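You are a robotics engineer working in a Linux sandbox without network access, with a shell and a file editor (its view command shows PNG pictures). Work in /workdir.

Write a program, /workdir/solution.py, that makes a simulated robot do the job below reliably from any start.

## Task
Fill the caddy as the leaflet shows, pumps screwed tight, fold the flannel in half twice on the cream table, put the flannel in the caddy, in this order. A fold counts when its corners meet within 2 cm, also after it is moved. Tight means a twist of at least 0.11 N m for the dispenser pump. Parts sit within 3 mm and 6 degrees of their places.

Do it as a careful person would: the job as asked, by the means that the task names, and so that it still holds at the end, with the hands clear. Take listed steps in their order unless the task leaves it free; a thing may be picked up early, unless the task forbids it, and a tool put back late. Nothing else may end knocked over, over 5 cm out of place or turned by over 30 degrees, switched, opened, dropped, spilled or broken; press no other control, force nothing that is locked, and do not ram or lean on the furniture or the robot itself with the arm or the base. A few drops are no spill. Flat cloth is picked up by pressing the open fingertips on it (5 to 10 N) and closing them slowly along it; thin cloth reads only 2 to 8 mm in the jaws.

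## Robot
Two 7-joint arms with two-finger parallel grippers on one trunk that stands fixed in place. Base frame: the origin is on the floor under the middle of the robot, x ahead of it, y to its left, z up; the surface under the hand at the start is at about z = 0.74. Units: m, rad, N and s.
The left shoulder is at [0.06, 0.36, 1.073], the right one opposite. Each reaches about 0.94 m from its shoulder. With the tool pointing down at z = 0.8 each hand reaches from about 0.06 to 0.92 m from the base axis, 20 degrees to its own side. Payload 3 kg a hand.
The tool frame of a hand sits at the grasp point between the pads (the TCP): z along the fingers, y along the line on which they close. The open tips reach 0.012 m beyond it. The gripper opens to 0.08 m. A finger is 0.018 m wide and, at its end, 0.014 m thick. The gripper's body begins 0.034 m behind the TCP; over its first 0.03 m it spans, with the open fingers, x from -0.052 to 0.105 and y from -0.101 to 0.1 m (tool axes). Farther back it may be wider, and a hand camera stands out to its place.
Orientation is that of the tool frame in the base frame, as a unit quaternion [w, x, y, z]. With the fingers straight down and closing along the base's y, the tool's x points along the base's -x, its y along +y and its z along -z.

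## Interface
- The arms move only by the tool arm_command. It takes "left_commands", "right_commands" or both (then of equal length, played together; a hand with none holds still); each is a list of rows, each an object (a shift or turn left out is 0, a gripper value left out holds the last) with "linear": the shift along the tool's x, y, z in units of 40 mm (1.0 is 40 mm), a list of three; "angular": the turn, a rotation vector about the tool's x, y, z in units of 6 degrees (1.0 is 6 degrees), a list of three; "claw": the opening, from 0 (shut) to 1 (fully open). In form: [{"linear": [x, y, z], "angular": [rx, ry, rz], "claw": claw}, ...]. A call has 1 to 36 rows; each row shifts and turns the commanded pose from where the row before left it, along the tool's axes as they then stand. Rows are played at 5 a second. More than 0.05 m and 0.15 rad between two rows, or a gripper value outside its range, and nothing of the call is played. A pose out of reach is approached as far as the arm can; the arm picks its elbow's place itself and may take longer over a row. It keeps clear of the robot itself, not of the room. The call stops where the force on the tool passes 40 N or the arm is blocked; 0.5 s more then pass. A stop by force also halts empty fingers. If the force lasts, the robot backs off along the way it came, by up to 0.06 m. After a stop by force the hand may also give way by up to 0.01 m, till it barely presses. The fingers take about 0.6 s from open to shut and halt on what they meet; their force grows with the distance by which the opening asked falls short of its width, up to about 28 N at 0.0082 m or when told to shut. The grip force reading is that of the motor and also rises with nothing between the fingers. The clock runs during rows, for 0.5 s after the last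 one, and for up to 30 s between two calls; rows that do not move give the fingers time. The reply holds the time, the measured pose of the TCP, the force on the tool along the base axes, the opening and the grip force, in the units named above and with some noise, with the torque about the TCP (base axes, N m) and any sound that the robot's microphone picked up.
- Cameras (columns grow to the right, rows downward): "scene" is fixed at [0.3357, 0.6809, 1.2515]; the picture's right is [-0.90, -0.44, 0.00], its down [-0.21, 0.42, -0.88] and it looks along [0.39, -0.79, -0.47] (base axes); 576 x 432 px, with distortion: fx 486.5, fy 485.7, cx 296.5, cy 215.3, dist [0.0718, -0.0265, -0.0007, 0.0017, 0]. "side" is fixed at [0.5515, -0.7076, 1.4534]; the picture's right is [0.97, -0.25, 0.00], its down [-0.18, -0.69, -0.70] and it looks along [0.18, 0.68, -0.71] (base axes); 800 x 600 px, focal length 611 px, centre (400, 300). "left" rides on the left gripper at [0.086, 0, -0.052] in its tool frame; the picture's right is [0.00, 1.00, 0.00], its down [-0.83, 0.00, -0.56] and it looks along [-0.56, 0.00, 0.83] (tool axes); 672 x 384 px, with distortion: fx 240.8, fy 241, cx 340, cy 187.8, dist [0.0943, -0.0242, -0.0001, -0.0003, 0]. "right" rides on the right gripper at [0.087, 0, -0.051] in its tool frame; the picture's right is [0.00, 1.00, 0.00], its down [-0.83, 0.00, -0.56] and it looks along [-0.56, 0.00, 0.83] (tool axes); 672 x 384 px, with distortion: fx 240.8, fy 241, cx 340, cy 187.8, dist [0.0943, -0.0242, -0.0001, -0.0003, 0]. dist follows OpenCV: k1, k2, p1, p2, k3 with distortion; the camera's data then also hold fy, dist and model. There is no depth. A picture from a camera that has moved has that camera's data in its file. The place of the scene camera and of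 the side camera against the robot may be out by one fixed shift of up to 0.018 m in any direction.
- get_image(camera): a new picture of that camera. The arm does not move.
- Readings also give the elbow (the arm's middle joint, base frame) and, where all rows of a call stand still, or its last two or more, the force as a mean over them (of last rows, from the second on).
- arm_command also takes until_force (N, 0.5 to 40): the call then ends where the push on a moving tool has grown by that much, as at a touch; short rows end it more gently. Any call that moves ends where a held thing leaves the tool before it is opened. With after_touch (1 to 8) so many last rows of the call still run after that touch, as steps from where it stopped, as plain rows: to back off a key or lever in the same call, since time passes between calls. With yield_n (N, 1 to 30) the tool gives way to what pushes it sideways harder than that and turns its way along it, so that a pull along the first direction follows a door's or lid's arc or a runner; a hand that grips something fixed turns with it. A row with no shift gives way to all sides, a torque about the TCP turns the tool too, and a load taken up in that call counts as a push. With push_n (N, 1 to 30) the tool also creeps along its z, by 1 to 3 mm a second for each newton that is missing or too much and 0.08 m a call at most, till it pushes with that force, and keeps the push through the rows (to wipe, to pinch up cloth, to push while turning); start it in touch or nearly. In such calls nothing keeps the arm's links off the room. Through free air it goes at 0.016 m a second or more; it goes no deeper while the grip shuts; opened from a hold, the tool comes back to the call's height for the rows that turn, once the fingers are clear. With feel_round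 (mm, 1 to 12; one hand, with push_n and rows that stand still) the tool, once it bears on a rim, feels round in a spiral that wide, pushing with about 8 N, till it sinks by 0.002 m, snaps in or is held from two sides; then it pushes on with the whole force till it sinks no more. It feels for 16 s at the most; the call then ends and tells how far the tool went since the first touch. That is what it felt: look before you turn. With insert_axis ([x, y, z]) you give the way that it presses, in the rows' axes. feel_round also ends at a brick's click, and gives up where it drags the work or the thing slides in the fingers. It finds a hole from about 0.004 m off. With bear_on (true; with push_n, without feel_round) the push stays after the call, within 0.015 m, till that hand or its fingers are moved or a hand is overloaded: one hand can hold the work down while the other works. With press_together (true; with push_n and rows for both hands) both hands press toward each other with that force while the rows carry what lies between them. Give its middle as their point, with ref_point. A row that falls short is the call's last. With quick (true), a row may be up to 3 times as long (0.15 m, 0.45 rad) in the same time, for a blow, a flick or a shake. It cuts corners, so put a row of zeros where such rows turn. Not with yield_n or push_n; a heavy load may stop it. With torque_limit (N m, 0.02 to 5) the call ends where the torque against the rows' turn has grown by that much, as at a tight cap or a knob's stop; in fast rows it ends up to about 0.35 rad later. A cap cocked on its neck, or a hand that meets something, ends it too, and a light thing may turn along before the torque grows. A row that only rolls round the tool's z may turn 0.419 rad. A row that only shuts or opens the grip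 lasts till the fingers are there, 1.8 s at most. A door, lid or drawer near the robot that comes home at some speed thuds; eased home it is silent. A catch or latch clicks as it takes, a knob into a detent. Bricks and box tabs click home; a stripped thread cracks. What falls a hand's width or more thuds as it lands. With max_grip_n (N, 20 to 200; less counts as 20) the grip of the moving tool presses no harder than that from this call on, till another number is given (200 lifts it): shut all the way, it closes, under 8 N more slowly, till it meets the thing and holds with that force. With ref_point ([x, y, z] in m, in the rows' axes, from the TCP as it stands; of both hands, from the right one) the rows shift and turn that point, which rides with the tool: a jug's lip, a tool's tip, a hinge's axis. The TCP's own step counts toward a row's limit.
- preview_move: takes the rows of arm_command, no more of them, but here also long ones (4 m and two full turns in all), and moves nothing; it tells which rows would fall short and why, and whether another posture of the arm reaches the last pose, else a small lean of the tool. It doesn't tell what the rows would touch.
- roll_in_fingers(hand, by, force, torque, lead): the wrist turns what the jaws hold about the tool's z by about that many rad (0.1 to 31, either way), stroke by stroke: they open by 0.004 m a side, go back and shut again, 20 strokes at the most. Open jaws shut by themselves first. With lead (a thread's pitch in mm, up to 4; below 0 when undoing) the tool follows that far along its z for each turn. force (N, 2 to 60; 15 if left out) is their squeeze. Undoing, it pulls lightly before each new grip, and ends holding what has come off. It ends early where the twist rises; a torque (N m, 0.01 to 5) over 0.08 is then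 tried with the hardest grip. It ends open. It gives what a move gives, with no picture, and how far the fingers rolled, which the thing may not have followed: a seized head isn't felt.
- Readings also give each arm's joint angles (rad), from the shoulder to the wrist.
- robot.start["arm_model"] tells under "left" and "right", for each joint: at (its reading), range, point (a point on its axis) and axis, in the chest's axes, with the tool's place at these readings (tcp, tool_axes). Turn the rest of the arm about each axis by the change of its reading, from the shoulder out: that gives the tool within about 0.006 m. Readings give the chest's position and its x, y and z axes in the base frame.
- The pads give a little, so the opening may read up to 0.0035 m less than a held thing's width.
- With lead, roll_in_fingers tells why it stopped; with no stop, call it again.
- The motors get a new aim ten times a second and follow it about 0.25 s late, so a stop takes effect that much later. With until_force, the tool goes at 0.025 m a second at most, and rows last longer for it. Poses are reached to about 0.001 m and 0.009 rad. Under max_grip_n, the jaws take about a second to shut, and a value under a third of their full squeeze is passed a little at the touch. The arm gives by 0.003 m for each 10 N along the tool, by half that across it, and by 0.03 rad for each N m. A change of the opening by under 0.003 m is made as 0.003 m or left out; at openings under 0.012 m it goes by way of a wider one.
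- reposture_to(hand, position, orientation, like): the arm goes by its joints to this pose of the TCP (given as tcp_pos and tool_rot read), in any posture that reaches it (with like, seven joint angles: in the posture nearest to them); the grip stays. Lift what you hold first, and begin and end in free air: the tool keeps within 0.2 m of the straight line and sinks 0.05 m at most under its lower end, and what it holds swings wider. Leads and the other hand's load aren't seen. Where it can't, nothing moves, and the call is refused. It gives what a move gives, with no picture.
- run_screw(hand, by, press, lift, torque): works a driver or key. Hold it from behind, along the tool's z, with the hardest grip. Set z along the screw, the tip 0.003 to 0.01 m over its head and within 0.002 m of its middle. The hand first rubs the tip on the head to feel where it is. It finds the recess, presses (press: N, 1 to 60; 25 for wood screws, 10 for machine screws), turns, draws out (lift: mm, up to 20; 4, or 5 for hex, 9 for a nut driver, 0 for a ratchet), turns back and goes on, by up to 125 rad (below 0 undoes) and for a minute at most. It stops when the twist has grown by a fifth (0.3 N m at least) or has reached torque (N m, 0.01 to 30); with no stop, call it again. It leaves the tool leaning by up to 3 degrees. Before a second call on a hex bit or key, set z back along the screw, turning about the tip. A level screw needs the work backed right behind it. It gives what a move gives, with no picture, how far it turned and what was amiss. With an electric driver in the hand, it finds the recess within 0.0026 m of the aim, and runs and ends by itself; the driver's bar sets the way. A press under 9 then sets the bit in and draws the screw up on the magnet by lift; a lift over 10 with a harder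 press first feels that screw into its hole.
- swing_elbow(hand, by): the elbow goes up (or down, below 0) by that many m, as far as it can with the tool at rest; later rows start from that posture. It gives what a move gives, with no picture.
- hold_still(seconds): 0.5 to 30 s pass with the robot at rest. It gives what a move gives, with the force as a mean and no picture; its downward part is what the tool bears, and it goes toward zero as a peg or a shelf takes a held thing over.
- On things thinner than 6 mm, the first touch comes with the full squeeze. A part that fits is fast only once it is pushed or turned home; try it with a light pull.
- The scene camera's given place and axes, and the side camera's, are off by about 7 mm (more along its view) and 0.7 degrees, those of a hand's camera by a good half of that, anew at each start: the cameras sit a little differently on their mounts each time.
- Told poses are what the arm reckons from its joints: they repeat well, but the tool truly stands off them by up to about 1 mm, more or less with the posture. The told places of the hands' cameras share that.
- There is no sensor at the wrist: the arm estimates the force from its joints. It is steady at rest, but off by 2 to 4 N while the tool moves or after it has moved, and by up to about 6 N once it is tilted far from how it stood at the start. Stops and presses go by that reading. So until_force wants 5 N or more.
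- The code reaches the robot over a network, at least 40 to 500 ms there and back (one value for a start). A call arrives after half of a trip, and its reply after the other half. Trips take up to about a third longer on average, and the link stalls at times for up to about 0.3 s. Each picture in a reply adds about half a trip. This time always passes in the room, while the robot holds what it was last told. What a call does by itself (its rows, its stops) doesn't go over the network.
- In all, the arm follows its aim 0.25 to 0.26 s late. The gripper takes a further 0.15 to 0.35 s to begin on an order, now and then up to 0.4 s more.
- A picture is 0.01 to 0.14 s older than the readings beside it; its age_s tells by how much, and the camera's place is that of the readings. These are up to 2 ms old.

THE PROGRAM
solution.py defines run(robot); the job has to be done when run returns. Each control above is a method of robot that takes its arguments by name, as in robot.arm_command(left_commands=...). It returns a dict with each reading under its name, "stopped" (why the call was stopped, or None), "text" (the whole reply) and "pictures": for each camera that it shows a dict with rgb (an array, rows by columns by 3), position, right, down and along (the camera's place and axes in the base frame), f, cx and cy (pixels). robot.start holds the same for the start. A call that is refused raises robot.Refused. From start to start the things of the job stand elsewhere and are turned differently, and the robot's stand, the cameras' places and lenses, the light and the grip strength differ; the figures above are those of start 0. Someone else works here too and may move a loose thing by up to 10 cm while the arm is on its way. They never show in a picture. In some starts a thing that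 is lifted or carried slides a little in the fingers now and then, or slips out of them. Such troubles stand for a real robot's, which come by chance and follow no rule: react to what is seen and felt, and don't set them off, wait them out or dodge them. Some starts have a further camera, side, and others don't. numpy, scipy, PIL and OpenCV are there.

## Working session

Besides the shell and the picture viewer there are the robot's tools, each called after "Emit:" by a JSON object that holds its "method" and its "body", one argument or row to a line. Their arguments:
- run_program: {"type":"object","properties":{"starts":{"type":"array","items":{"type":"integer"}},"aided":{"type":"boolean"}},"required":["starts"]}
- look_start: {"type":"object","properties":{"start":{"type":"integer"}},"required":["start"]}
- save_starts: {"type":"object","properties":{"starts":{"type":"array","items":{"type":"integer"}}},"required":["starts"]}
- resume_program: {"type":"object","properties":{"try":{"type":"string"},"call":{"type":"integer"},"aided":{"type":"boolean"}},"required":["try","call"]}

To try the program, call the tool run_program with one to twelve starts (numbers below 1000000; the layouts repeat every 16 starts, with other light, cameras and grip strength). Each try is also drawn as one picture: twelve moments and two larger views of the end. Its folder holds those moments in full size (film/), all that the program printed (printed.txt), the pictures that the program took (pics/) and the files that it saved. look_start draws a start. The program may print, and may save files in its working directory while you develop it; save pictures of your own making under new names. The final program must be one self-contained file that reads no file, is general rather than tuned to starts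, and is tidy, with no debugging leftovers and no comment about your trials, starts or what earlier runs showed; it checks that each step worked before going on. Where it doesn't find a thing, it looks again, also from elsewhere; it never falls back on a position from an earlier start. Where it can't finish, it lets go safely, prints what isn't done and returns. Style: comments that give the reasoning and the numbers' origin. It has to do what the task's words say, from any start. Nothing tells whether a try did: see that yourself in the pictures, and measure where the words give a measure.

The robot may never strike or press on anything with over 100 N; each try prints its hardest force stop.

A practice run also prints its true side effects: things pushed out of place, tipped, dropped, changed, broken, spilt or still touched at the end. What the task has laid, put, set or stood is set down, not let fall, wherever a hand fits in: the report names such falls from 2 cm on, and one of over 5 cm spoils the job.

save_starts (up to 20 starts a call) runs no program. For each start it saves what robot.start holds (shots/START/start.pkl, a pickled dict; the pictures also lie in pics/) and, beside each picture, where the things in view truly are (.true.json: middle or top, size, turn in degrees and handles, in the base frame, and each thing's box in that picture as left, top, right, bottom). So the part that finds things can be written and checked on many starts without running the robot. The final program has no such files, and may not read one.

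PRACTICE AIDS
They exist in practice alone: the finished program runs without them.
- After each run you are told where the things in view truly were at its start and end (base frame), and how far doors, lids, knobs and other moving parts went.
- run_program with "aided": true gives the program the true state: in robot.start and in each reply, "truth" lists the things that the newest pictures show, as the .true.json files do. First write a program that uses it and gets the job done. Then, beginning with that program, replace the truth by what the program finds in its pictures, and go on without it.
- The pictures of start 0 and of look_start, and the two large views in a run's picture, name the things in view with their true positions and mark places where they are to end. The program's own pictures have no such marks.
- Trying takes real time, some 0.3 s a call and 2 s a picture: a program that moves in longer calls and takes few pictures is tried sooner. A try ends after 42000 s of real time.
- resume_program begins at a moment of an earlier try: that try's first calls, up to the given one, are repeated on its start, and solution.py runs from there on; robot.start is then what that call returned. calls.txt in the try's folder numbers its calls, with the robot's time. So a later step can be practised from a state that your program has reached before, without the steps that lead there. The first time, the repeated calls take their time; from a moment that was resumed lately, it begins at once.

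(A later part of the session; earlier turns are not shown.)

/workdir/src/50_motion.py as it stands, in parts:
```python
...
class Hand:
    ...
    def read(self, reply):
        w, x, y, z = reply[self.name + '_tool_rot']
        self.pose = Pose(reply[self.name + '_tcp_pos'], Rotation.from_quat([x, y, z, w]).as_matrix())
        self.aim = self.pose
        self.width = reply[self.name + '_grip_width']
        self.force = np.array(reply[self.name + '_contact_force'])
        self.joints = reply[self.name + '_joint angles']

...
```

```bash
cd /workdir; cat src/45_outline.py src/30_pictures.py; ls runs | tail -14; tail -30 runs/045_start*0/log.txt | head -80
```

```text
# ---------------------------------------------------------------------------------------------
# The flannel's outline
# ---------------------------------------------------------------------------------------------
SIDE, LAYER = 0.277, 0.006      # the flannel's side and thickness, as measured
PITCH = 0.002                   # the spacing of an outline's points


class Outline:
    """The flannel's border on the table: points running anticlockwise, and which were really seen."""

    def __init__(self, shot, height=LAYER):
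        found = blobs(grown(grown(shot.mask('pink'), 1), -1) & shot.table_mask(0.08), 400)
        if not found:
            raise Trouble('the flannel is not in view')
        uv = max(cv2.findContours(found[0].astype(np.uint8), cv2.RETR_EXTERNAL, cv2.CHAIN_APPROX_NONE)[0], key=len)[:, 0]
        seen = shot.inside(uv) & ~grown(shot.fingers, 3)[uv[:, 1], uv[:, 0]]
        uv = sum(np.roll(uv, k, axis=0) for k in range(-2, 3)) / 5
        low, high = (shot.on_level(uv, z)[:, :2] for z in (TABLE, TABLE + height))
        if cv2.contourArea(low.astype(np.float32), oriented=True) < 0:
            low, high, seen = low[::-1], high[::-1], seen[::-1]
        # Of a side that faces the camera the foot is seen against the table, else the upper edge.
        along = np.roll(low, -4, axis=0) - np.roll(low, 4, axis=0)
        facing = (along[:, ::-1] * [1, -1] * (shot.camera.xy - low)).sum(1) > 0
        points = np.where(facing[:, None], low, high)
        way = np.r_[0, np.cumsum(np.linalg.norm(np.diff(points, axis=0), axis=1))]
        picks = np.searchsorted(way, np.arange(0, way[-1], PITCH))
        self.points, self.seen = points[picks], seen[picks]
        moments = cv2.moments(self.points.astype(np.float32) * 1000)
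        self.area = moments['m00'] / 1e6
        self.middle = np.array([moments['m10'], moments['m01']]) / max(moments['m00'], 1e-6) / 1000
        _, sides, self.yaw = cv2.minAreaRect(self.points.astype(np.float32) * 1000)
        self.sides = np.sort(sides) / 1000

    def stretch(self, start, first, last):
        """The points from `first` to `last` m along the border from the point with index `start`."""
        return self.points[(start + np.arange(round(first / PITCH), round(last / PITCH) + 1)) % len(self.points)]

    def farthest(self, angle, near=None):
        """The index of the point that lies farthest toward this heading, of all or of those within 6 cm of `near`."""
        among = self.seen & (near is None or np.linalg.norm(self.points - near, axis=1) < 0.06)
        if not among.any():
            raise Trouble('the flannel is not where it was')
        return int(np.argmax(np.where(among, self.points @ towards(angle), -np.inf)))

    def tips(self):
        """The border's points (index, angle, heading inward) where it bends by 55 degrees or more."""
        arms = [np.roll(self.points, k, axis=0) - self.points for k in (-15, 15)]
        ahead, behind = (np.degrees(np.arctan2(arm[:, 1], arm[:, 0])) for arm in arms)
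        angles = np.where(self.seen, (behind - ahead) % 360, 360.0)
        sharpest = angles == np.min([np.roll(angles, k) for k in range(-15, 16)], axis=0)
        found = np.flatnonzero(sharpest & (angles > 35) & (angles < 125))
        return [(k, angles[k], ahead[k] + angles[k] / 2) for k in found]

    def corner(self, angle, near=None, reach=0.05):
        """The corner toward this heading, where the lines of its two hems cross, and how far the
        border is from being such a square corner (m)."""
        start = self.farthest(angle, near)
        lines, fault = [], 0.0
        for run in (self.stretch(start, -reach, -0.008), self.stretch(start, 0.008, reach)):
            normal = np.linalg.svd(run - run.mean(0))[2][1]
            lines.append((normal, normal @ run.mean(0)))
            fault = max(fault, np.abs((run - run.mean(0)) @ normal).max())
        skew = abs(lines[0][0] @ lines[1][0])
        if skew > 0.6:
            return self.points[start], reach
        crossing = np.linalg.solve(*map(np.array, zip(*lines)))
        fault = max(fault, dist(crossing, self.points[start]) - 0.002, skew * reach / 2)
        return (crossing if fault < 0.006 else self.points[start]), fault

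    def bow(self, first, last):
        """How far the border between two of its points strays from the straight line."""
        run = self.stretch(first, 0.0, (last - first) % len(self.points) * PITCH)
        return float(np.abs((run - run[0]) @ towards(heading(run[-1] - run[0]) + 90)).max())

    def edge_point(self, corner, direction, distance, outward):
        """The border's outermost point about so far from a corner along an edge."""
        offsets = self.points[self.seen] - corner
        near = offsets[np.abs(offsets @ direction - distance) < 0.015]
        if not len(near):
            raise Trouble("the flannel's edge is not in view")
        return corner + direction * distance + outward * (near @ outward).max()


def lower_corner(shot, toward_crease, inward):
    """From a hand that holds a flap: the lower layer's corner on its side.

    The lower hem's foot is seen on the table. The flap's side stands in the upright plane through
    that line, so sight lines are cut with the plane and only those near the table are kept.
    """
    outline = Outline(shot, 0.0)
    u, v = towards(toward_crease), towards(inward)
    points = outline.points[outline.seen]
    corner = points[np.argmin(points @ (u + 3 * v))]
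    along, across = (points - corner) @ u, (points - corner) @ v
    foot = (along > 0.02) & (along < 0.1) & (np.abs(across) < 0.025)
    if foot.sum() < 20:
        raise Trouble('the lower hem is not in view')
    slope, offset = np.polyfit(along[foot], across[foot], 1)
    u, v = unit(u + slope * v), unit(v - slope * u)
    eye = shot.camera.xy
    share = ((corner - eye) @ v + offset) / np.maximum((points - eye) @ v, 1e-3)
    cut = eye + (points - eye) * share[:, None]
    low = np.abs((shot.camera.p[2] - TABLE) * (1 - share)) < 0.008
    return u * np.min((cut @ u)[low], initial=corner @ u + 0.02) + v * (corner @ v + offset)


def layer_ends(shot, corner, cream):
    """From a level look past the folded flannel's loose corners: for each layer from the lowest up, the
    upright plane through the camera in which its corner lies, as a normal and an offset along it."""
    cell, right = 0.0005, towards(heading(corner - shot.camera.xy) - 90)
    across, heights = np.meshgrid(np.arange(-0.04, 0.025, cell), np.arange(-0.005, 0.045, cell))
    plane = at(corner, TABLE) + across[..., None] * at(right, 0.0) + heights[..., None] * UP
    rgb = cv2.GaussianBlur(sample(shot.rgb, shot.project(plane)), (0, 0), 0.8)
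    # The layers' edges have no sheen, so their hue sets them off even from wood and from the soap.
    logs = np.log((rgb + 4) / cream)
    red, blue = logs[..., 0] - logs[..., 1], logs[..., 2] - logs[..., 1]
    edges = grown(grown((red > 0.12) & (-0.7 * red < blue) & (blue < 1.2 * red), -2), 2)
    layers = [blob for blob in blobs(edges, 200) if blob[:, 0].any()]
    if not layers:
        raise Trouble("the flannel's corners are not in view")
    ends = np.where(np.any(layers, axis=0), across, across.min()).max(1)
    # Heights count from where the lowest layer's end meets the table.
    foot = np.argmax(ends > np.median(ends[np.abs(heights[:, 0] - LAYER / 2) < 0.002]) - 0.004)
    above = (np.arange(len(ends)) - foot) * cell
    reach = [np.median(ends[np.abs(above - (k + 0.5) * LAYER) < 0.0016]) for k in range(3)]
    # The top layer's corner may curl up, or droop over the one below.
    curled, drooping = ends[above > 3.5 * LAYER].max(), ends[above > 2.7 * LAYER].max()
    reach.append(curled if curled > min(reach) - 0.025 else drooping)
    normals = [towards(heading(corner + right * end - shot.camera.xy) - 90) for end in reach]
    return [(normal, normal @ shot.camera.xy) for normal in normals]


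# ---------------------------------------------------------------------------------------------
# Pictures
# ---------------------------------------------------------------------------------------------
# Colours are judged against the cream table in the same picture, which takes out exposure and
# colour cast: (log red/green, log blue/green) gives a hue (from, to) and a least strength.
HUES = {'wood': (-85, -25, 0.18), 'pink': (-12, 70, 0.11), 'purple': (36, 88, 0.16),
        'blue': (94, 150, 0.15), 'green': (165, 245, 0.09)}
# Where things may be: the table top inside its wooden rim (x from, x to, y from, y to).
TOP = (0.578, 1.25, -0.648, 0.608)
RIM = 0.555     # the x of that rim's rounded front edge


def blobs(mask, least):
    """The connected parts of a mask with at least so many pixels, largest first."""
    _, labels, stats, _ = cv2.connectedComponentsWithStats(mask.astype(np.uint8), connectivity=4)
    order = 1 + np.argsort(-stats[1:, cv2.CC_STAT_AREA])
    return [labels == k for k in order if stats[k, cv2.CC_STAT_AREA] >= least]


def grown(mask, pixels):
    size = 2 * abs(pixels) + 1
    disc = cv2.getStructuringElement(cv2.MORPH_ELLIPSE, (size, size))
    return (cv2.dilate if pixels > 0 else cv2.erode)(mask.astype(np.uint8), disc) > 0


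def pick(image, uv):
    return image[np.round(uv[:, 1]).astype(int), np.round(uv[:, 0]).astype(int)]


def sample(image, uv):
    uv = np.clip(uv, -10.0, 2000.0).astype(np.float32)
    flat = uv.reshape(-1, 1, 2) if uv.ndim == 2 else uv
    values = cv2.remap(image, flat[..., 0], flat[..., 1], cv2.INTER_LINEAR)
    return values.reshape(uv.shape[:-1] + image.shape[2:])


class Shot:
    """A hand camera's picture. `mount` is that camera's offset from its told place (see nudged)."""

    def __init__(self, picture, hand, opening, mount, cream=None):
        self.rgb = np.asarray(picture['rgb'])[..., :3].astype(np.float32)
        self.size = self.rgb.shape[:2]
        axes = np.array([picture['right'], picture['down'], picture['along']], float).T
        self.told = Pose(picture['position'], Rotation.from_matrix(axes).as_matrix())
        self.focal = np.array([picture['f'], picture.get('fy', picture['f'])], float)
        self.centre = np.array([picture['cx'], picture['cy']], float)
        self.dist = np.array(picture.get('dist', np.zeros(5)), float)
        self.hand, self.opening = hand, opening
        self.remount(mount)
        self.fingers = self.finger_mask()
        self.judge_colours(cream)

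    def remount(self, mount):
        self.camera = self.told.nudged(np.asarray(mount, float))

    def project(self, points, camera=None):
        c = (camera or self.camera).local(points)
        # Points far outside the view are kept outside: the lens's polynomial would fold them back.
        depth = np.maximum(c[..., 2], 0.4 * np.hypot(c[..., 0], c[..., 1]) + 1e-6)
        x, y = c[..., 0] / depth, c[..., 1] / depth
        k1, k2, p1, p2, k3 = self.dist
        r2 = np.minimum(x * x + y * y, 3.0)
        g = 1 + r2 * (k1 + r2 * (k2 + r2 * k3))
        return np.stack([x * g + 2 * p1 * x * y + p2 * (r2 + 2 * x * x),
                         y * g + p1 * (r2 + 2 * y * y) + 2 * p2 * x * y], -1) * self.focal + self.centre

    def on_level(self, uv, z):
        """Where the sight lines through these pixels meet the height z."""
        matrix = np.array([[self.focal[0], 0, self.centre[0]], [0, self.focal[1], self.centre[1]], [0, 0, 1]])
        flat = cv2.undistortPoints(np.asarray(uv, float).reshape(-1, 1, 2), matrix, self.dist)[:, 0]
        rays = np.c_[flat, np.ones(len(flat))] @ self.camera.R.T
        along = (z - self.camera.p[2]) / np.minimum(rays[:, 2], -1e-3)
        return (self.camera.p + rays * along[:, None]).reshape(np.shape(uv)[:-1] + (3,))

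    def inside(self, uv, margin=2):
        return ((uv >= margin) & (uv < np.array(self.size[::-1]) - 1 - margin)).all(-1)

    def outline(self, points):
        """The mask of the convex body with these corners."""
        points = np.asarray(points, float)
        if len(points) <= 8:
            # Midpoints too, since the lens bends long edges.
            points = ((points[:, None] + points[None]) / 2).reshape(-1, 3)
        mask = np.zeros(self.size, np.uint8)
        hull = cv2.convexHull(np.round(self.project(points) * 16).astype(np.int32))
        cv2.fillConvexPoly(mask, hull, 1, shift=4)
        return mask > 0

    def finger_mask(self):
        """Pads and the links behind them, which splay outward."""
        mask = np.zeros(self.size, bool)
        for side in (-1, 1):
            y = self.opening / 2
            pad = box_corners([-0.009, y + 0.001, -0.012], [0.009, y + 0.015, 0.012])
            link = np.vstack([box_corners([-0.009, y + 0.005, -0.012], [0.009, y + 0.016, 0.008]),
                              box_corners([-0.012, y + 0.006, -0.045], [0.014, y + 0.03, -0.03])])
            for part in (pad, link):
                mask |= self.outline(self.hand.points(part * [1, side, 1]))
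        return grown(mask, 3)

    def judge_colours(self, earlier):
        xs, ys = np.meshgrid(np.arange(0.59, 1.0, 0.006), np.arange(TOP[2], TOP[3], 0.006))
        uv = self.project(np.stack([xs, ys, 0 * xs + TABLE], -1).reshape(-1, 3))
        uv = uv[self.inside(uv)].astype(int)
        uv = uv[~self.fingers[uv[:, 1], uv[:, 0]]]
        seen = self.rgb[uv[:, 1], uv[:, 0]] if len(uv) > 50 else self.rgb.reshape(-1, 3)
        if earlier is not None:
            # A camera keeps its colour cast, so an earlier picture tells which tints can be table.
            like = np.ptp(np.log((seen + 4) / (earlier + 4)), axis=1) < 0.11
            seen = seen[like] if like.sum() > 30 else seen
        # In this mix the table is lighter than bottles, wood and even the sheen of the flannel.
        mix = seen @ [-0.5, 1.0, 0.0]
        low, high = np.percentile(mix, [75, 97])
        cream = np.median(seen[(mix >= low) & (mix <= high)], axis=0)
        # Where the table is burnt out, only its dimmer parts show its true tint.
        dimmer = seen[(mix > 0.7 * high) & (seen.max(1) < 250)]
        self.cream = cream = np.median(dimmer, axis=0) if cream.max() >= 250 and len(dimmer) > 15 else cream
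        self.tone = self.rgb / cream
        # Blue is the last to burn out; a lighter pixel is judged against the table as it looks when that light.
        smooth = cv2.GaussianBlur(self.rgb, (0, 0), 0.8)
        logs = np.log((smooth + 4) / (np.minimum(cream * np.maximum(smooth[..., 2:] / cream[2], 1.0), 255.0) + 4))
        red, blue = logs[..., 0] - logs[..., 1], logs[..., 2] - logs[..., 1]
        light, strength, hue = logs[..., 1], np.hypot(red, blue), np.degrees(np.arctan2(blue, red))
        self.masks = {colour: ((hue - start) % 360 < end - start) & (strength > least)
                      for colour, (start, end, least) in HUES.items()}
        self.masks.update(black=(light < -1.25) & (strength < 0.28), cream=(light > -0.3) & (strength < 0.08))

    def mask(self, colour):
        return self.masks[colour] & ~self.fingers

    def table_mask(self, margin=0.0):
        """The pixels that look at the table top, or at most `margin` past its edge."""
        rows, columns = np.mgrid[0:self.size[0]:4, 0:self.size[1]:4]
        ground = self.on_level(np.stack([columns + 1.5, rows + 1.5], -1), TABLE)
        within = ((ground[..., :2] + margin > TOP[::2]) & (ground[..., :2] - margin < TOP[1::2])).all(-1)
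        return cv2.resize(within.astype(np.uint8), self.size[::-1], interpolation=cv2.INTER_NEAREST) > 0

    def from_above(self, image, low, high, z, cell):
        """The picture redrawn as a map of the level z: rows run along x, columns along y."""
        xs, ys = np.meshgrid(np.arange(low[0], high[0], cell), np.arange(low[1], high[1], cell), indexing='ij')
        return sample(image.astype(np.float32), self.project(np.stack([xs, ys, 0 * xs + z], -1)))


044_start210
044_start211
045_start224
045_start228
045_start229
045_start240
045_start244
045_start245
045_start256
045_start260
045_start261
045_start272
045_start276
045_start277tail: option used in invalid context -- 3
```

```bash
cd /workdir; cat runs/045_start224/log.txt | cut -c1-220; cat runs/045_start224/rows.txt | cut -c1-260; ls runs/045_start224
```

```text
#2 shot 001 left
#5 shot 002 right
#7 shot 003 right
#9 shot 004 right
#11 shot 005 right
#13 shot 006 right
#15 shot 007 right
Traceback (most recent call last):
  File "solution.py", line 2311, in run
    F.keep_clear(F.overview()); sc.calibrate(); sc.calibrate_by_caddy(A.left); pickle.dump({h.name:h.mount for h in A.hands},open('mounts.pkl','wb')); sc.heaps=[]
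                                ~~~~~~~~~~~~^^
  File "solution.py", line 1080, in calibrate
    raise Trouble('the caddy was not found')
<run_path>.Trouble: the caddy was not found

#1 t=1.9 arm_ l6 p=[0.6598, 0.2705, 1.0194] F=[0.5, -2.6, -0.6] w=0.0799 g=0.0 j=[0.154, 0.223, -0.005, 1.915, 0.002, 1.005, 0.147] r6 p=[0.5001, -0.3298, 1.0299] F=[0.2, 0.2, 1.6] w=0.0799 g=0.1 j=[0.084, -0.267, -0.014, 2.477, -0.007, 0.934, -0.449] 
#3 t=5.0 arm_ l8 p=[0.5004, 0.4799, 1.0296] F=[2.3, -2.0, 1.1] w=0.0799 g=0.1 j=[-0.058, -0.225, -0.204, 2.431, -0.056, 0.934, -0.223] 
#4 t=7.4 arm_ r8 p=[0.753, -0.2599, 0.9817] F=[-1.2, 0.4, 1.1] w=0.0799 g=0.1 j=[0.134, 0.597, 0.01, 1.424, -0.002, 1.194, 0.0] 
#6 t=10.4 arm_ r7 p=[0.7332, -0.4706, 0.9818] F=[0.7, 0.3, -0.1] w=0.0799 g=0.0 j=[-0.077, 0.534, -0.106, 1.531, 0.059, 1.148, -0.037] 
#8 t=14.6 arm_ r13 p=[0.7156, 0.0147, 0.9812] F=[0.1, -0.8, 0.8] w=0.0799 g=0.0 j=[0.436, 0.841, 0.145, 1.023, -0.113, 1.354, 0.051] 
#10 t=17.4 arm_ r6 p=[0.5986, -0.1095, 0.9823] F=[-1.3, 0.3, 0.0] w=0.0799 g=0.1 j=[0.3, 0.269, 0.143, 1.941, -0.045, 1.005, 0.026] 
#12 t=20.3 arm_ r6 p=[0.5927, -0.2807, 0.9815] F=[0.1, 0.3, -0.6] w=0.0799 g=0.1 j=[0.136, 0.117, 0.012, 2.15, 0.0, 0.949, -0.002] 
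#14 t=23.2 arm_ r6 p=[0.5932, -0.4481, 0.9825] F=[-1.2, 0.3, 1.3] w=0.0799 g=0.1 j=[-0.028, 0.117, -0.14, 2.149, 0.023, 0.944, -0.012] 
calls.txt
film
film.png
log.txt
pics
printed.txt
rows.txt
shot_001.pkl
shot_002.pkl
shot_003.pkl
shot_004.pkl
shot_005.pkl
shot_006.pkl
shot_007.pkl
solution.py
```

```bash
cd /workdir; grep -n "RIM" src/*.py; cat src/[0-9]*.py > /tmp/all.py; python3 - <<'E'
import ast,collections
t=ast.parse(open('/tmp/all.py').read()); c=collections.Counter()
for n in t.body:
    if isinstance(n,(ast.FunctionDef,ast.ClassDef)): c[n.name]+=1
    elif isinstance(n,ast.Assign):
        for x in ast.walk(n):
            if isinstance(x,ast.Name) and isinstance(x.ctx,ast.Store): c[x.id]+=1
print([k for k,v in c.items() if v>1])
E
python3 -m pyflakes /tmp/all.py 2>&1 | head
```

```text
src/20_things.py:104:FLOOR, RIM = 0.006, 0.030
src/20_things.py:108:CADDY = Body('caddy', 'wood', [Prism(rectangle(0.26, 0.196), 0.0, RIM, NOT_WOOD)],
src/20_things.py:112:             solids=[Prism(rectangle(0.26, 0.196), 0.0, FLOOR)] + [Prism(wall, 0.0, RIM) for wall in WALLS])
src/30_pictures.py:10:RIM = 0.555     # the x of that rim's rounded front edge
src/40_fitting.py:110:    wood = shot.from_above(shot.mask('wood') * 1.0 - shot.mask('cream'), low, high, TABLE + RIM, cell)
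src/60_scene.py:97:        in_caddy = self.caddy.under(shot.on_level(np.argwhere(blob).mean(0)[::-1], TABLE + RIM))
src/67_sliding.py:21:        self.walls = CADDY.skin[CADDY.skin[:, 2] > RIM / 2]
src/70_filling.py:244:            self.move_to(part, self.plan(part, place, part), place, [self.scene.caddy], RIM - FLOOR)
src/80_flannel.py:367:            go(pose.shifted(UP * max(0.0, TABLE + 0.006 - points[points[:, 0] > RIM - 0.015, 2].min(initial=1.0))))
src/85_stowing.py:5:BRINK = RIM - 0.004     # the x to which the fingertips go
['RIM']
python3.13: No module named pyflakes
```

```bash
cd /workdir; sed -i 's/^RIM = 0.555     # the x of that rim/FRONT = 0.555   # the x of that rim/' src/30_pictures.py; sed -i 's/points\[:, 0\] > RIM - 0.015/points[:, 0] > FRONT - 0.015/' src/80_flannel.py; sed -i 's/^BRINK = RIM - 0.004     #/BRINK = FRONT - 0.004   #/' src/85_stowing.py; head -16 src/85_stowing.py
cat > dev/lint.py <<'E'
import ast,collections,builtins,sys,glob,symtable
src=''.join(open(f).read() for f in sorted(glob.glob('/workdir/src/[0-9]*.py')))
t=ast.parse(src); c=collections.Counter()
for n in t.body:
    if isinstance(n,(ast.FunctionDef,ast.ClassDef)): c[n.name]+=1
    elif isinstance(n,ast.Assign):
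        for tg in n.targets:
            for x in ast.walk(tg):
                if isinstance(x,ast.Name): c[x.id]+=1
    elif isinstance(n,(ast.Import,ast.ImportFrom)):
        for a in n.names: c[(a.asname or a.name)]+=1
print('twice',[k for k,v in c.items() if v>1])
used=set()
def walk(s):
    for y in s.get_symbols():
        if y.is_referenced() and (y.is_global() or s.get_type()=='module'):
            used.add(y.get_name())
            if y.get_name() not in c and not hasattr(builtins,y.get_name()) and not y.is_assigned(): print('undefined',y.get_name(),s.get_name())
        if s.get_type()=='function' and y.is_local() and y.is_assigned() and not y.is_referenced() and not y.get_name().startswith('_') and not any(y.get_name() in [z.get_name() for z in ch.get_symbols()] for ch in s.get_children()): print('unused local',y.get_name(),s.get_name())
    for ch in s.get_children(): walk(ch)
walk(symtable.symtable(src,'s','exec'))
print('unused',[k for k in c if k not in used and k!='run'])
attrs={x.attr for x in ast.walk(t) if isinstance(x,ast.Attribute)}
for n in t.body:
    if isinstance(n,ast.ClassDef):
        ms=[m.name for m in n.body if isinstance(m,ast.FunctionDef)]
        for m in ms:
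            if ms.count(m)>1: print('twice',n.name,m)
            if m not in attrs and not m.startswith('__'): print('unused method',n.name,m)
print('lines',src.count('\n'),'longest',max(map(len,src.split('\n'))))
E
python3 dev/lint.py; cat src/[0-9]*.py dev/spy.py dev/e26.py > solution.py
```

```text
# ---------------------------------------------------------------------------------------------
# Laying the folded flannel in the tray. A pinch from above would shift its four layers against each
# other. So it is slid part way over the table's edge and clamped by its faces, near the loose corners.
# ---------------------------------------------------------------------------------------------
BRINK = FRONT - 0.004   # the x to which the fingertips go
OVERHANG = 0.034        # so much of the flannel is between the fingers then
CARRY_AT = 0.05         # the grip's distance from the loose corners
CARRY_Y = 0.05          # where along the table's edge that is done: both arms reach it, clear of the caddy
HALF = 0.071            # half the folded flannel's side
LOOSE_GRIP, LET_GO = 0.028, 0.036     # openings: the four layers are 0.024 thick


def clamping(xy, z, inward, lean):
    """The right hand's pose for the flannel's edge, given by the point between its fingertips."""
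    pose = jaw(xy, z, inward, -1, lean)
    return pose.shifted(-pose.R[:, 2] * TIP)
twice []
unused local local hides
unused local labels blobs
unused local hue judge_colours
unused local column edge_points
unused local placed misses
unused local middle room
unused local flips alike
unused local R set_aside
unused local outward set_aside
unused local stance pinch
unused local spot pinch
unused local angle let_go
unused local angle tip_grips
unused local inward tip_grips
unused local tip tip_grips
unused local yaw tip_grips
unused local hand drag_out
unused local flip lay_anew
unused local inward hover
unused local across hover
unused local inset hover
unused local inward take_hem
unused local across take_hem
unused []
lines 2264 longest 127
```

Emit:
{"method": "run_program", "body": {
  "starts": [224,228,229],
  "aided": true
}}

```text
start 224: the program ran to its end; ended at 330 s after 152 calls; force stops 0; side effects: none; picture: runs/046_start224/film.png
truly, at the start (base frame, m): caddy middle [0.823, -0.261, 0.755], turned -95.0 degrees; hand wash bottle middle [0.597, -0.214, 0.789], turned -89.0 degrees; hand lotion bottle middle [0.65, -0.313, 0.789], turned -86.0 degrees; soap bar middle [0.634, -0.119, 0.771], turned -3.0 degrees; dispenser pump middle [0.64, -0.386, 0.805], turned -90.0 degrees; dispenser pump middle [0.641, -0.446, 0.805], turned -90.0 degrees; flannel middle [0.765, 0.273, 0.761], its own corners [[0.864, 0.296, 0.744], [0.808, 0.173, 0.743], [0.818, 0.22, 0.769], [0.692, 0.39, 0.743]], 31% lying open; cream table top [0.915, -0.02, 0.74], turned -90.0 degrees; caddy top [0.82, -0.292, 0.746], turned -95.0 degrees; pump holder middle [0.648, -0.416, 0.777], turned -90.0 degrees
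truly, at the end (base frame, m): caddy middle [0.823, -0.261, 0.755], turned -95.0 degrees; hand wash bottle middle [0.597, -0.214, 0.789], turned -89.0 degrees; hand lotion bottle middle [0.65, -0.313, 0.789], turned -86.0 degrees; soap bar middle [0.634, -0.119, 0.771], turned -3.0 degrees; dispenser pump middle [0.64, -0.386, 0.805], turned -90.0 degrees; dispenser pump middle [0.641, -0.446, 0.805], turned -90.0 degrees; flannel middle [0.662, 0.06, 0.752], its own corners [[0.588, 0.002, 0.743], [0.587, 0.007, 0.748], [0.595, 0.001, 0.755], [0.584, 0.012, 0.762]], 27% lying open; cream table top [0.915, -0.02, 0.74], turned -90.0 degrees; caddy top [0.82, -0.292, 0.746], turned -95.0 degrees; pump holder middle [0.648, -0.416, 0.777], turned -90.0 degrees
The flannel's corners lie 30 mm apart.
[(9, 8), (16, 19)] ['drag', 'spre', 'firs', 'seco', 'lay_', 'open', 'firs', 'seco'] 1602

start 228: the program ran to its end; ended at 360 s after 184 calls; force stops 0; side effects: none; picture: runs/046_start228/film.png
truly, at the start (base frame, m): caddy middle [0.851, -0.329, 0.755], turned -92.0 degrees; hand wash bottle middle [0.633, -0.181, 0.789], turned -79.0 degrees; hand lotion bottle middle [0.636, -0.295, 0.789], turned -102.0 degrees; soap bar middle [0.705, -0.157, 0.771], turned 8.0 degrees; dispenser pump middle [0.639, -0.427, 0.805], turned -108.0 degrees; dispenser pump middle [0.62, -0.484, 0.805], turned -108.0 degrees; flannel middle [0.765, 0.273, 0.761], its own corners [[0.864, 0.296, 0.744], [0.808, 0.173, 0.743], [0.818, 0.22, 0.769], [0.692, 0.39, 0.743]], 31% lying open; cream table top [0.915, -0.02, 0.74], turned -90.0 degrees; caddy top [0.85, -0.36, 0.746], turned -92.0 degrees; pump holder middle [0.636, -0.457, 0.777], turned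 -108.0 degrees
truly, at the end (base frame, m): caddy middle [0.851, -0.329, 0.755], turned -92.0 degrees; hand wash bottle middle [0.633, -0.181, 0.789], turned -79.0 degrees; hand lotion bottle middle [0.636, -0.295, 0.789], turned -102.0 degrees; soap bar middle [0.705, -0.157, 0.771], turned 8.0 degrees; dispenser pump middle [0.639, -0.427, 0.805], turned -108.0 degrees; dispenser pump middle [0.62, -0.484, 0.805], turned -108.0 degrees; flannel middle [0.662, 0.07, 0.752], its own corners [[0.581, 0.021, 0.758], [0.585, 0.031, 0.764], [0.589, 0.016, 0.743], [0.587, 0.021, 0.749]], 28% lying open; cream table top [0.915, -0.02, 0.74], turned -90.0 degrees; caddy top [0.85, -0.36, 0.746], turned -92.0 degrees; pump holder middle [0.636, -0.457, 0.777], turned -108.0 degrees
The flannel's corners lie 30 mm apart.
Trying again: an arm fell short of its aim
[(15, 17), (16, 16)] ['drag', 'spre', 'firs', 'seco', 'lay_', 'open', 'lay_', 'open', 'firs', 'seco'] 1876

start 229: the program ran to its end; ended at 354 s after 156 calls; force stops 0; side effects: none; picture: runs/046_start229/film.png
truly, at the start (base frame, m): caddy middle [0.816, -0.211, 0.755], turned -87.0 degrees; hand wash bottle middle [0.613, -0.192, 0.789], turned -92.0 degrees; hand lotion bottle middle [0.647, -0.305, 0.789], turned -75.0 degrees; soap bar middle [0.597, -0.13, 0.771], turned 3.0 degrees; dispenser pump middle [0.677, -0.401, 0.805], turned -122.0 degrees; dispenser pump middle [0.645, -0.451, 0.805], turned -122.0 degrees; flannel middle [0.765, 0.273, 0.761], its own corners [[0.864, 0.296, 0.744], [0.808, 0.173, 0.743], [0.818, 0.22, 0.769], [0.692, 0.39, 0.743]], 31% lying open; cream table top [0.915, -0.02, 0.74], turned -90.0 degrees; caddy top [0.818, -0.242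, 0.746], turned -87.0 degrees; pump holder middle [0.667, -0.43, 0.777], turned -122.0 degrees
truly, at the end (base frame, m): caddy middle [0.816, -0.211, 0.755], turned -87.0 degrees; hand wash bottle middle [0.613, -0.192, 0.789], turned -92.0 degrees; hand lotion bottle middle [0.647, -0.305, 0.789], turned -75.0 degrees; soap bar middle [0.597, -0.13, 0.771], turned 3.0 degrees; dispenser pump middle [0.677, -0.401, 0.805], turned -122.0 degrees; dispenser pump middle [0.645, -0.451, 0.805], turned -122.0 degrees; flannel middle [0.653, 0.045, 0.752], its own corners [[0.581, -0.013, 0.743], [0.581, -0.009, 0.751], [0.586, -0.018, 0.753], [0.576, -0.003, 0.761]], 28% lying open; cream table top [0.915, -0.02, 0.74], turned -90.0 degrees; caddy top [0.818, -0.242, 0.746], turned -87.0 degrees; pump holder middle [0.667, -0.43, 0.777], turned -122.0 degrees
The flannel's corners lie 30 mm apart.
[(17, 17), (18, 20)] ['drag', 'spre', 'firs', 'seco', 'lay_', 'open', 'firs', 'seco'] 1693
```

```bash
cd /workdir; cat /tmp/t14.py; ./py /tmp/t14.py 046; ./py /tmp/t14.py 044; cut -c1-200 runs/046_start228/log.txt | grep -v shot
```

```text
from off import *
import re
for b in sys.argv[1:]:
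  for d in runs(b):
    L=open(d+'/log.txt').read(); a=None
    F=lambda c,yaw=0:' '.join('%4d%4d'%tuple(x) for x in np.round((c[:3,:2]-c[3,:2])@yawed(yaw)[:2,:2]*1000))
    for t,m in re.findall(r'^(fold1|fold) cloth (\[\[.*\]\])',L,re.M):
        c=np.array(eval(m))
        if t=='fold1': a=c; continue
        if a is None: continue
        o=np.argsort(-c[:,2]); f=c[o]; a=a[o]
        print('%3s L%4d%4d R%4d%4d |'%(d[23:],*np.round((a[1]-a[0])[:2]*1000),*np.round((a[2]-a[3])[:2]*1000)),F(f),'z',np.round((f[:2,2]-f[3,2])*1000).astype(int),'x %.3f'%f[3,0],'gap %.0f'%(1000*max(dist(p[:2],q[:2]) for p in f for q in f)),'order',o); a=None
224 L   3 -28 R   0   3 |   -5   7    2   5    0   3 z [16 12] x 0.597 gap 9 order [0 1 2 3]
224 L   7 -27 R   0   7 |   -4  10    7  -1   -1   5 z [19 12] x 0.588 gap 16 order [3 2 1 0]
228 L  -4 -29 R   2   0 |   -9  10   -6  13    1   0 z [19 12] x 0.600 gap 15 order [0 1 2 3]
228 L   4 -12 R  -1   6 |   -4  15   -8   5   -2   5 z [21 15] x 0.589 gap 16 order [1 0 3 2]
229 L   5 -19 R  -7   5 |   -7  -2    0 -12   -8   3 z [23 12] x 0.608 gap 17 order [0 1 2 3]
229 L   4 -24 R   0   6 |   -5  10    5  -5    0   4 z [18 10] x 0.581 gap 18 order [3 2 1 0]
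200 L   4 -22 R  -3   1 |   -4  -5    0  -7   -4   0 z [24 12] x 0.605 gap 8 order [0 1 2 3]
200 L  11 -24 R   1   5 |   -7  15    7  -1    1   5 z [15 11] x 0.590 gap 21 order [3 2 1 0]
203 L   3 -24 R   9  -1 |    1   7    3  -1    8  -2 z [30 14] x 0.607 gap 11 order [0 1 2 3]
206 L   0 -25 R  -1   0 |   -7   0   -6  -4   -2  -2 z [26 13] x 0.612 gap 7 order [0 1 2 3]
206 L   7 -31 R   0   5 |  -10  16    0  14   -1   5 z [18 12] x 0.594 gap 19 order [1 2 3 0]
208 L   0 -25 R  -4   5 |   -6   0   -2   2   -5   2 z [20 12] x 0.603 gap 6 order [0 1 2 3]
209 L   6 -30 R   2   3 |  -10  13    4   6    2   1 z [20 11] x 0.600 gap 17 order [0 1 2 3]
step cloth [[0.864, 0.296, 0.744], [0.808, 0.173, 0.743], [0.818, 0.22, 0.769], [0.692, 0.39, 0.743]] open 0.31 top 0.798 #22 t=34.7
STEP drag_out 9
#27 t=44.0 stopped in row 5 (left hand): the held thing left the tool; the commanded pose is now the measured one
NIP 0.0009 0.0047
step cloth [[0.619, 0.273, 0.743], [0.786, 0.28, 0.743], [0.754, 0.208, 0.761], [0.622, 0.003, 0.743]] open 0.5 top 0.781 #33 t=57.1
STEP spread 11
step cloth [[0.872, 0.268, 0.746], [0.596, 0.253, 0.743], [0.619, -0.025, 0.743], [0.892, -0.003, 0.749]] open 1.0 top 0.75 #46 t=89.0
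STEP first_fold 14
fold1 cloth [[0.61, 0.275, 0.743], [0.606, 0.246, 0.749], [0.602, -0.004, 0.749], [0.6, -0.004, 0.743]] open 0.52 top 0.766 #65 t=118.7
STEP second_fold 21
CORNER n24 [0.5914, 0.008] -8.0
fold cloth [[0.591, 0.011, 0.762], [0.594, 0.014, 0.755], [0.601, 0.001, 0.749], [0.6, 0.001, 0.743]] open 0.27 top 0.783 #80 t=141.7
after cloth [[0.591, 0.011, 0.762], [0.594, 0.014, 0.755], [0.601, 0.001, 0.749], [0.6, 0.001, 0.743]] open 0.27 top 0.783 #87 t=158.6
UNFOLDED
step cloth [[0.591, 0.011, 0.762], [0.594, 0.014, 0.755], [0.601, 0.001, 0.749], [0.6, 0.001, 0.743]] open 0.27 top 0.783 #87 t=158.6
STEP lay_anew 26
NIP 0.0195 0.0035
step cloth [[0.648, 0.007, 0.768], [0.68, 0.234, 0.753], [0.66, 0.359, 0.743], [0.644, 0.255, 0.764]] open 0.42 top 0.772 #98 t=186.7
STEP open_out 28
NIP 0.0151 0.0097
RECOVER
step cloth [[0.869, -0.014, 0.761], [0.856, 0.242, 0.762], [0.729, 0.333, 0.748], [0.818, 0.244, 0.754]] open 0.39 top 0.776 #115 t=224.0
STEP lay_anew 30
NIP 0.0101 0.0027
step cloth [[0.696, 0.386, 0.743], [0.607, 0.196, 0.747], [0.662, 0.002, 0.754], [0.611, 0.269, 0.756]] open 0.5 top 0.77 #126 t=251.1
STEP open_out 32
NIP 0.0147 0.0043
step cloth [[0.712, 0.36, 0.743], [0.802, 0.216, 0.754], [0.853, -0.002, 0.749], [0.617, 0.1, 0.745]] open 0.87 top 0.768 #142 t=289.2
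STEP first_fold 34
fold1 cloth [[0.639, 0.277, 0.765], [0.635, 0.289, 0.749], [0.594, 0.013, 0.743], [0.593, 0.019, 0.75]] open 0.51 top 0.77 #161 t=319.6
STEP second_fold 41
CORNER n44 [0.5813, 0.0218] -13.2
fold cloth [[0.581, 0.021, 0.758], [0.585, 0.031, 0.764], [0.589, 0.016, 0.743], [0.587, 0.021, 0.749]] open 0.28 top 0.778 #176 t=342.5
after cloth [[0.581, 0.021, 0.758], [0.585, 0.031, 0.764], [0.589, 0.016, 0.743], [0.587, 0.021, 0.749]] open 0.28 top 0.778 #183 t=359.2
```

```bash
cd /workdir; cat /tmp/t12.py; ./py /tmp/t12.py 034; ./py /tmp/t12.py 033 2>&1 | tail -14; ls runs | cut -c1-3 | uniq -c | tail -22 | tr '\n' ' '
```

```text
from off import *
import re
for d in runs(sys.argv[1]):
    L=open(d+'/log.txt').read()
    C=lambda t:[np.array(eval(m)) for m in re.findall(r'^'+t+r' cloth (\[\[.*\]\])',L,re.M)]
    f=C('over2')[-1]; o=np.argsort(-f[:,2]); e=C('end')[-1][o]
    t=[x for x in pickle.load(open(sorted(glob.glob(d+'/shot_*'))[-1],'rb'))['readings']['truth'] if x['name']=='caddy'][0]
    cp=Pose.standing(*t['centre'][:2],t['yaw']); m=cp.points([TRAY_X,0,0])
    print(d[23:],np.round((e[:,:2]-m[:2])@yawed(t['yaw']+90)[:2,:2]*1000).astype(int).tolist(),np.round(e[:,2]*1000-746).astype(int),round(t['yaw']+90))
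124 [[-68, -67], [-65, -65], [-59, -67], [-77, -56]] [23 14  8  3] -22
125 [[-53, -67], [-58, -69], [-44, -76], [-68, -64]] [27 17  8  3] 17
126 [[-63, -67], [-54, -64], [-43, -70], [-71, -53]] [21 14  8  3] -11
127 [[-60, -57], [-61, -56], [-54, -65], [-68, -53]] [24 15  8  3] 5
128 [[-75, -46], [-67, -42], [-67, -54], [-82, -43]] [22 15  9  3] 4
129 [[-72, -56], [-66, -62], [-69, -63], [-76, -57]] [23 16  9  3] 27
130 [[-58, -67], [-71, -66], [-50, -77], [-71, -67]] [30 16  7  3] -21
131 [[-69, -58], [-70, -56], [-60, -66], [-78, -53]] [22 14  8  3] -4
134 [[-72, -54], [-70, -56], [-60, -66], [-90, -44]] [22 15  8 19] -16
136 [[-69, -59], [-71, -56], [-70, -64], [-77, -58]] [23 18  8  3] -5
137 [[-71, -31], [-57, -35], [-59, -45], [-89, -32]] [20 15  8 11] 27
138 [[-68, -46], [-75, -59], [-74, -62], [-81, -56]] [26 17  8  3] 2
Traceback (most recent call last):
  File "/tmp/t12.py", line 6, in <module>
    f=C('over2')[-1]; o=np.argsort(-f[:,2]); e=C('end')[-1][o]
      ~~~~~~~~~~^^^^
IndexError: list index out of range
     12 025      12 026      12 027      12 028      12 029       1 030       2 031      12 032       4 033      12 034      12 035       1 036       1 037       1 038       1 039      12 040       1 041       1 042       1 043      12 044      12 045       3 046 
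```

```bash
cd /workdir; cat /tmp/t10.py; ./py /tmp/t10.py 034; ./py /tmp/t10.py 032; tail -5 runs/035_start20/solution.py | cut -c1-200; diff src_034/85_stowing.py src/85_stowing.py
```

```text
from off import *
import re
for d in runs(sys.argv[1]):
    L=open(d+'/log.txt').read()
    C=lambda t:[np.array(eval(m)) for m in re.findall(r'^'+t+r' cloth (\[\[.*\]\])',L,re.M)]
    if not C('over2'): print(d,'none'); continue
    f=C('over2')[-1]; o=np.argsort(-f[:,2]); f=f[o]; a=C('over1')[-1][o]
    F=lambda c,yaw=0:' '.join('%4d%4d'%tuple(x) for x in np.round((c[:3,:2]-c[3,:2])@yawed(yaw)[:2,:2]*1000))
    s='%3s L%4d%4d R%4d%4d |'%(d[23:],*np.round((a[1]-a[0])[:2]*1000),*np.round((a[2]-a[3])[:2]*1000))+F(f)
    e=C('  edge'); ne=re.findall(r'near edge \[(.*)\]',L)
    s+=' | brink'+F(e[-1][o])+' x%s c3x %.3f'%(ne[-1].split()[0][:5],e[-1][o][3,0])
    t=[x for x in pickle.load(open(sorted(glob.glob(d+'/shot_*'))[-1],'rb'))['readings']['truth'] if x['name']=='caddy'][0]
    s+=' | end'+F(C('end')[-1][o],t['yaw']+90)+' '+' '.join(re.findall(r'DONE clamp (\d+ \S+)',L))
    print(s)
124 L  -2 -24 R   9  -3 |  -2  -6    0  -3    8  -6 | brink  -6  -6   -5  -4    5  -6 x0.523 c3x 0.532 | end   9 -11   12  -9   17 -11 20 0.0088
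125 L  -9 -23 R   9  -4 |   8   3   -8   3    8  -6 | brink   2   3  -14   2    4  -6 x0.525 c3x 0.537 | end  15  -2   10  -5   24 -11 12 0.0091
126 L  -3 -30 R  15  -7 |   1  -7    3  -3   14 -10 | brink  -4  -8   -1  -4   10 -11 x0.524 c3x 0.531 | end   9 -14   17 -11   29 -17 20 0.0088
127 L  -1 -22 R   5  -5 |  -5   2   -6   6    3  -5 | brink -12   2  -13   5   -2  -6 x0.520 c3x 0.535 | end   8  -4    7  -3   14 -11 8 0.0095
128 L   3 -23 R  10  -5 |  -1   2    3   5    9  -6 | brink  -9   1   -5   5    3  -6 x0.521 c3x 0.531 | end   8  -3   15   1   15 -10 20 0.0096
129 L   1 -20 R   5  -4 |   0   3    0   0    3  -4 | brink  -5   1   -3  -2    1  -5 x0.523 c3x 0.529 | end   4   1   10  -5    7  -6 20 0.009
130 L -11 -26 R   6  -3 |   6   9  -14   9    6  -5 | brink  -1   8  -19   7    2  -6 x0.523 c3x 0.539 | end  13   0    0   1   21 -10 20 0.0086
131 L  -2 -22 R   7  -6 |  -1  -1   -4   3    5  -7 | brink  -8  -1  -10   3    0  -8 x0.523 c3x 0.532 | end   9  -5    8  -3   18 -14 20 0.0091
134 L   1 -23 R  10  -3 |  -2   4    1   5    9  -6 | brink  -9   3   -6   3    4  -7 x0.520 c3x 0.533 | end  18 -11   20 -12   29 -23 20 0.009
136 L  -3 -23 R   4  -1 |   0  -1   -2   4    4  -5 | brink  -8   0   -9   4   -1  -5 x0.522 c3x 0.531 | end   7  -1    6   2    7  -6 20 0.01
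137 L  -4 -28 R  10  -6 |  -5   8    3   5    9  -8 | brink -11   6   -3   4    6  -8 x0.518 c3x 0.533 | end  19   2   32  -3   30 -13 20 0.0083
138 L  -4 -21 R   3  -2 |  12  10   -2   0    2  -4 | brink   2  11  -10   0   -2  -4 x0.519 c3x 0.531 | end  13  11    6  -3    7  -6 20 0.0095
/workdir/runs/032_start0 none
/workdir/runs/032_start4 none
/workdir/runs/032_start5 none
/workdir/runs/032_start16 none
/workdir/runs/032_start20 none
/workdir/runs/032_start21 none
/workdir/runs/032_start32 none
/workdir/runs/032_start36 none
/workdir/runs/032_start37 none
/workdir/runs/032_start48 none
/workdir/runs/032_start52 none
/workdir/runs/032_start53 none
        F.keep_clear(F.overview()); sc.calibrate(); sc.calibrate_by_caddy(A.left); pickle.dump({h.name:h.mount for h in A.hands},open('mounts.pkl','wb')); sc.heaps=[]
        retried(F.fold,F.put_down,2); o=F.overview(); out.append(gaps(S.cloth('fold'))[-1]); A.left.travel(REST['left'])
        out.append(gaps(tray(W,o))[-1])
    except Exception as e: log(traceback.format_exc()); print('EXC',str(e)[:80])
    print(out,round(time.time()-t0),S.last['time'])
5,6c5,6
< BRINK = 0.551           # the x to which the fingertips go: 4 mm short of the table's rounded edge
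< OVERHANG = 0.028        # so much of the flannel is between the fingers then
---
> BRINK = FRONT - 0.004   # the x to which the fingertips go
> OVERHANG = 0.034        # so much of the flannel is between the fingers then
```

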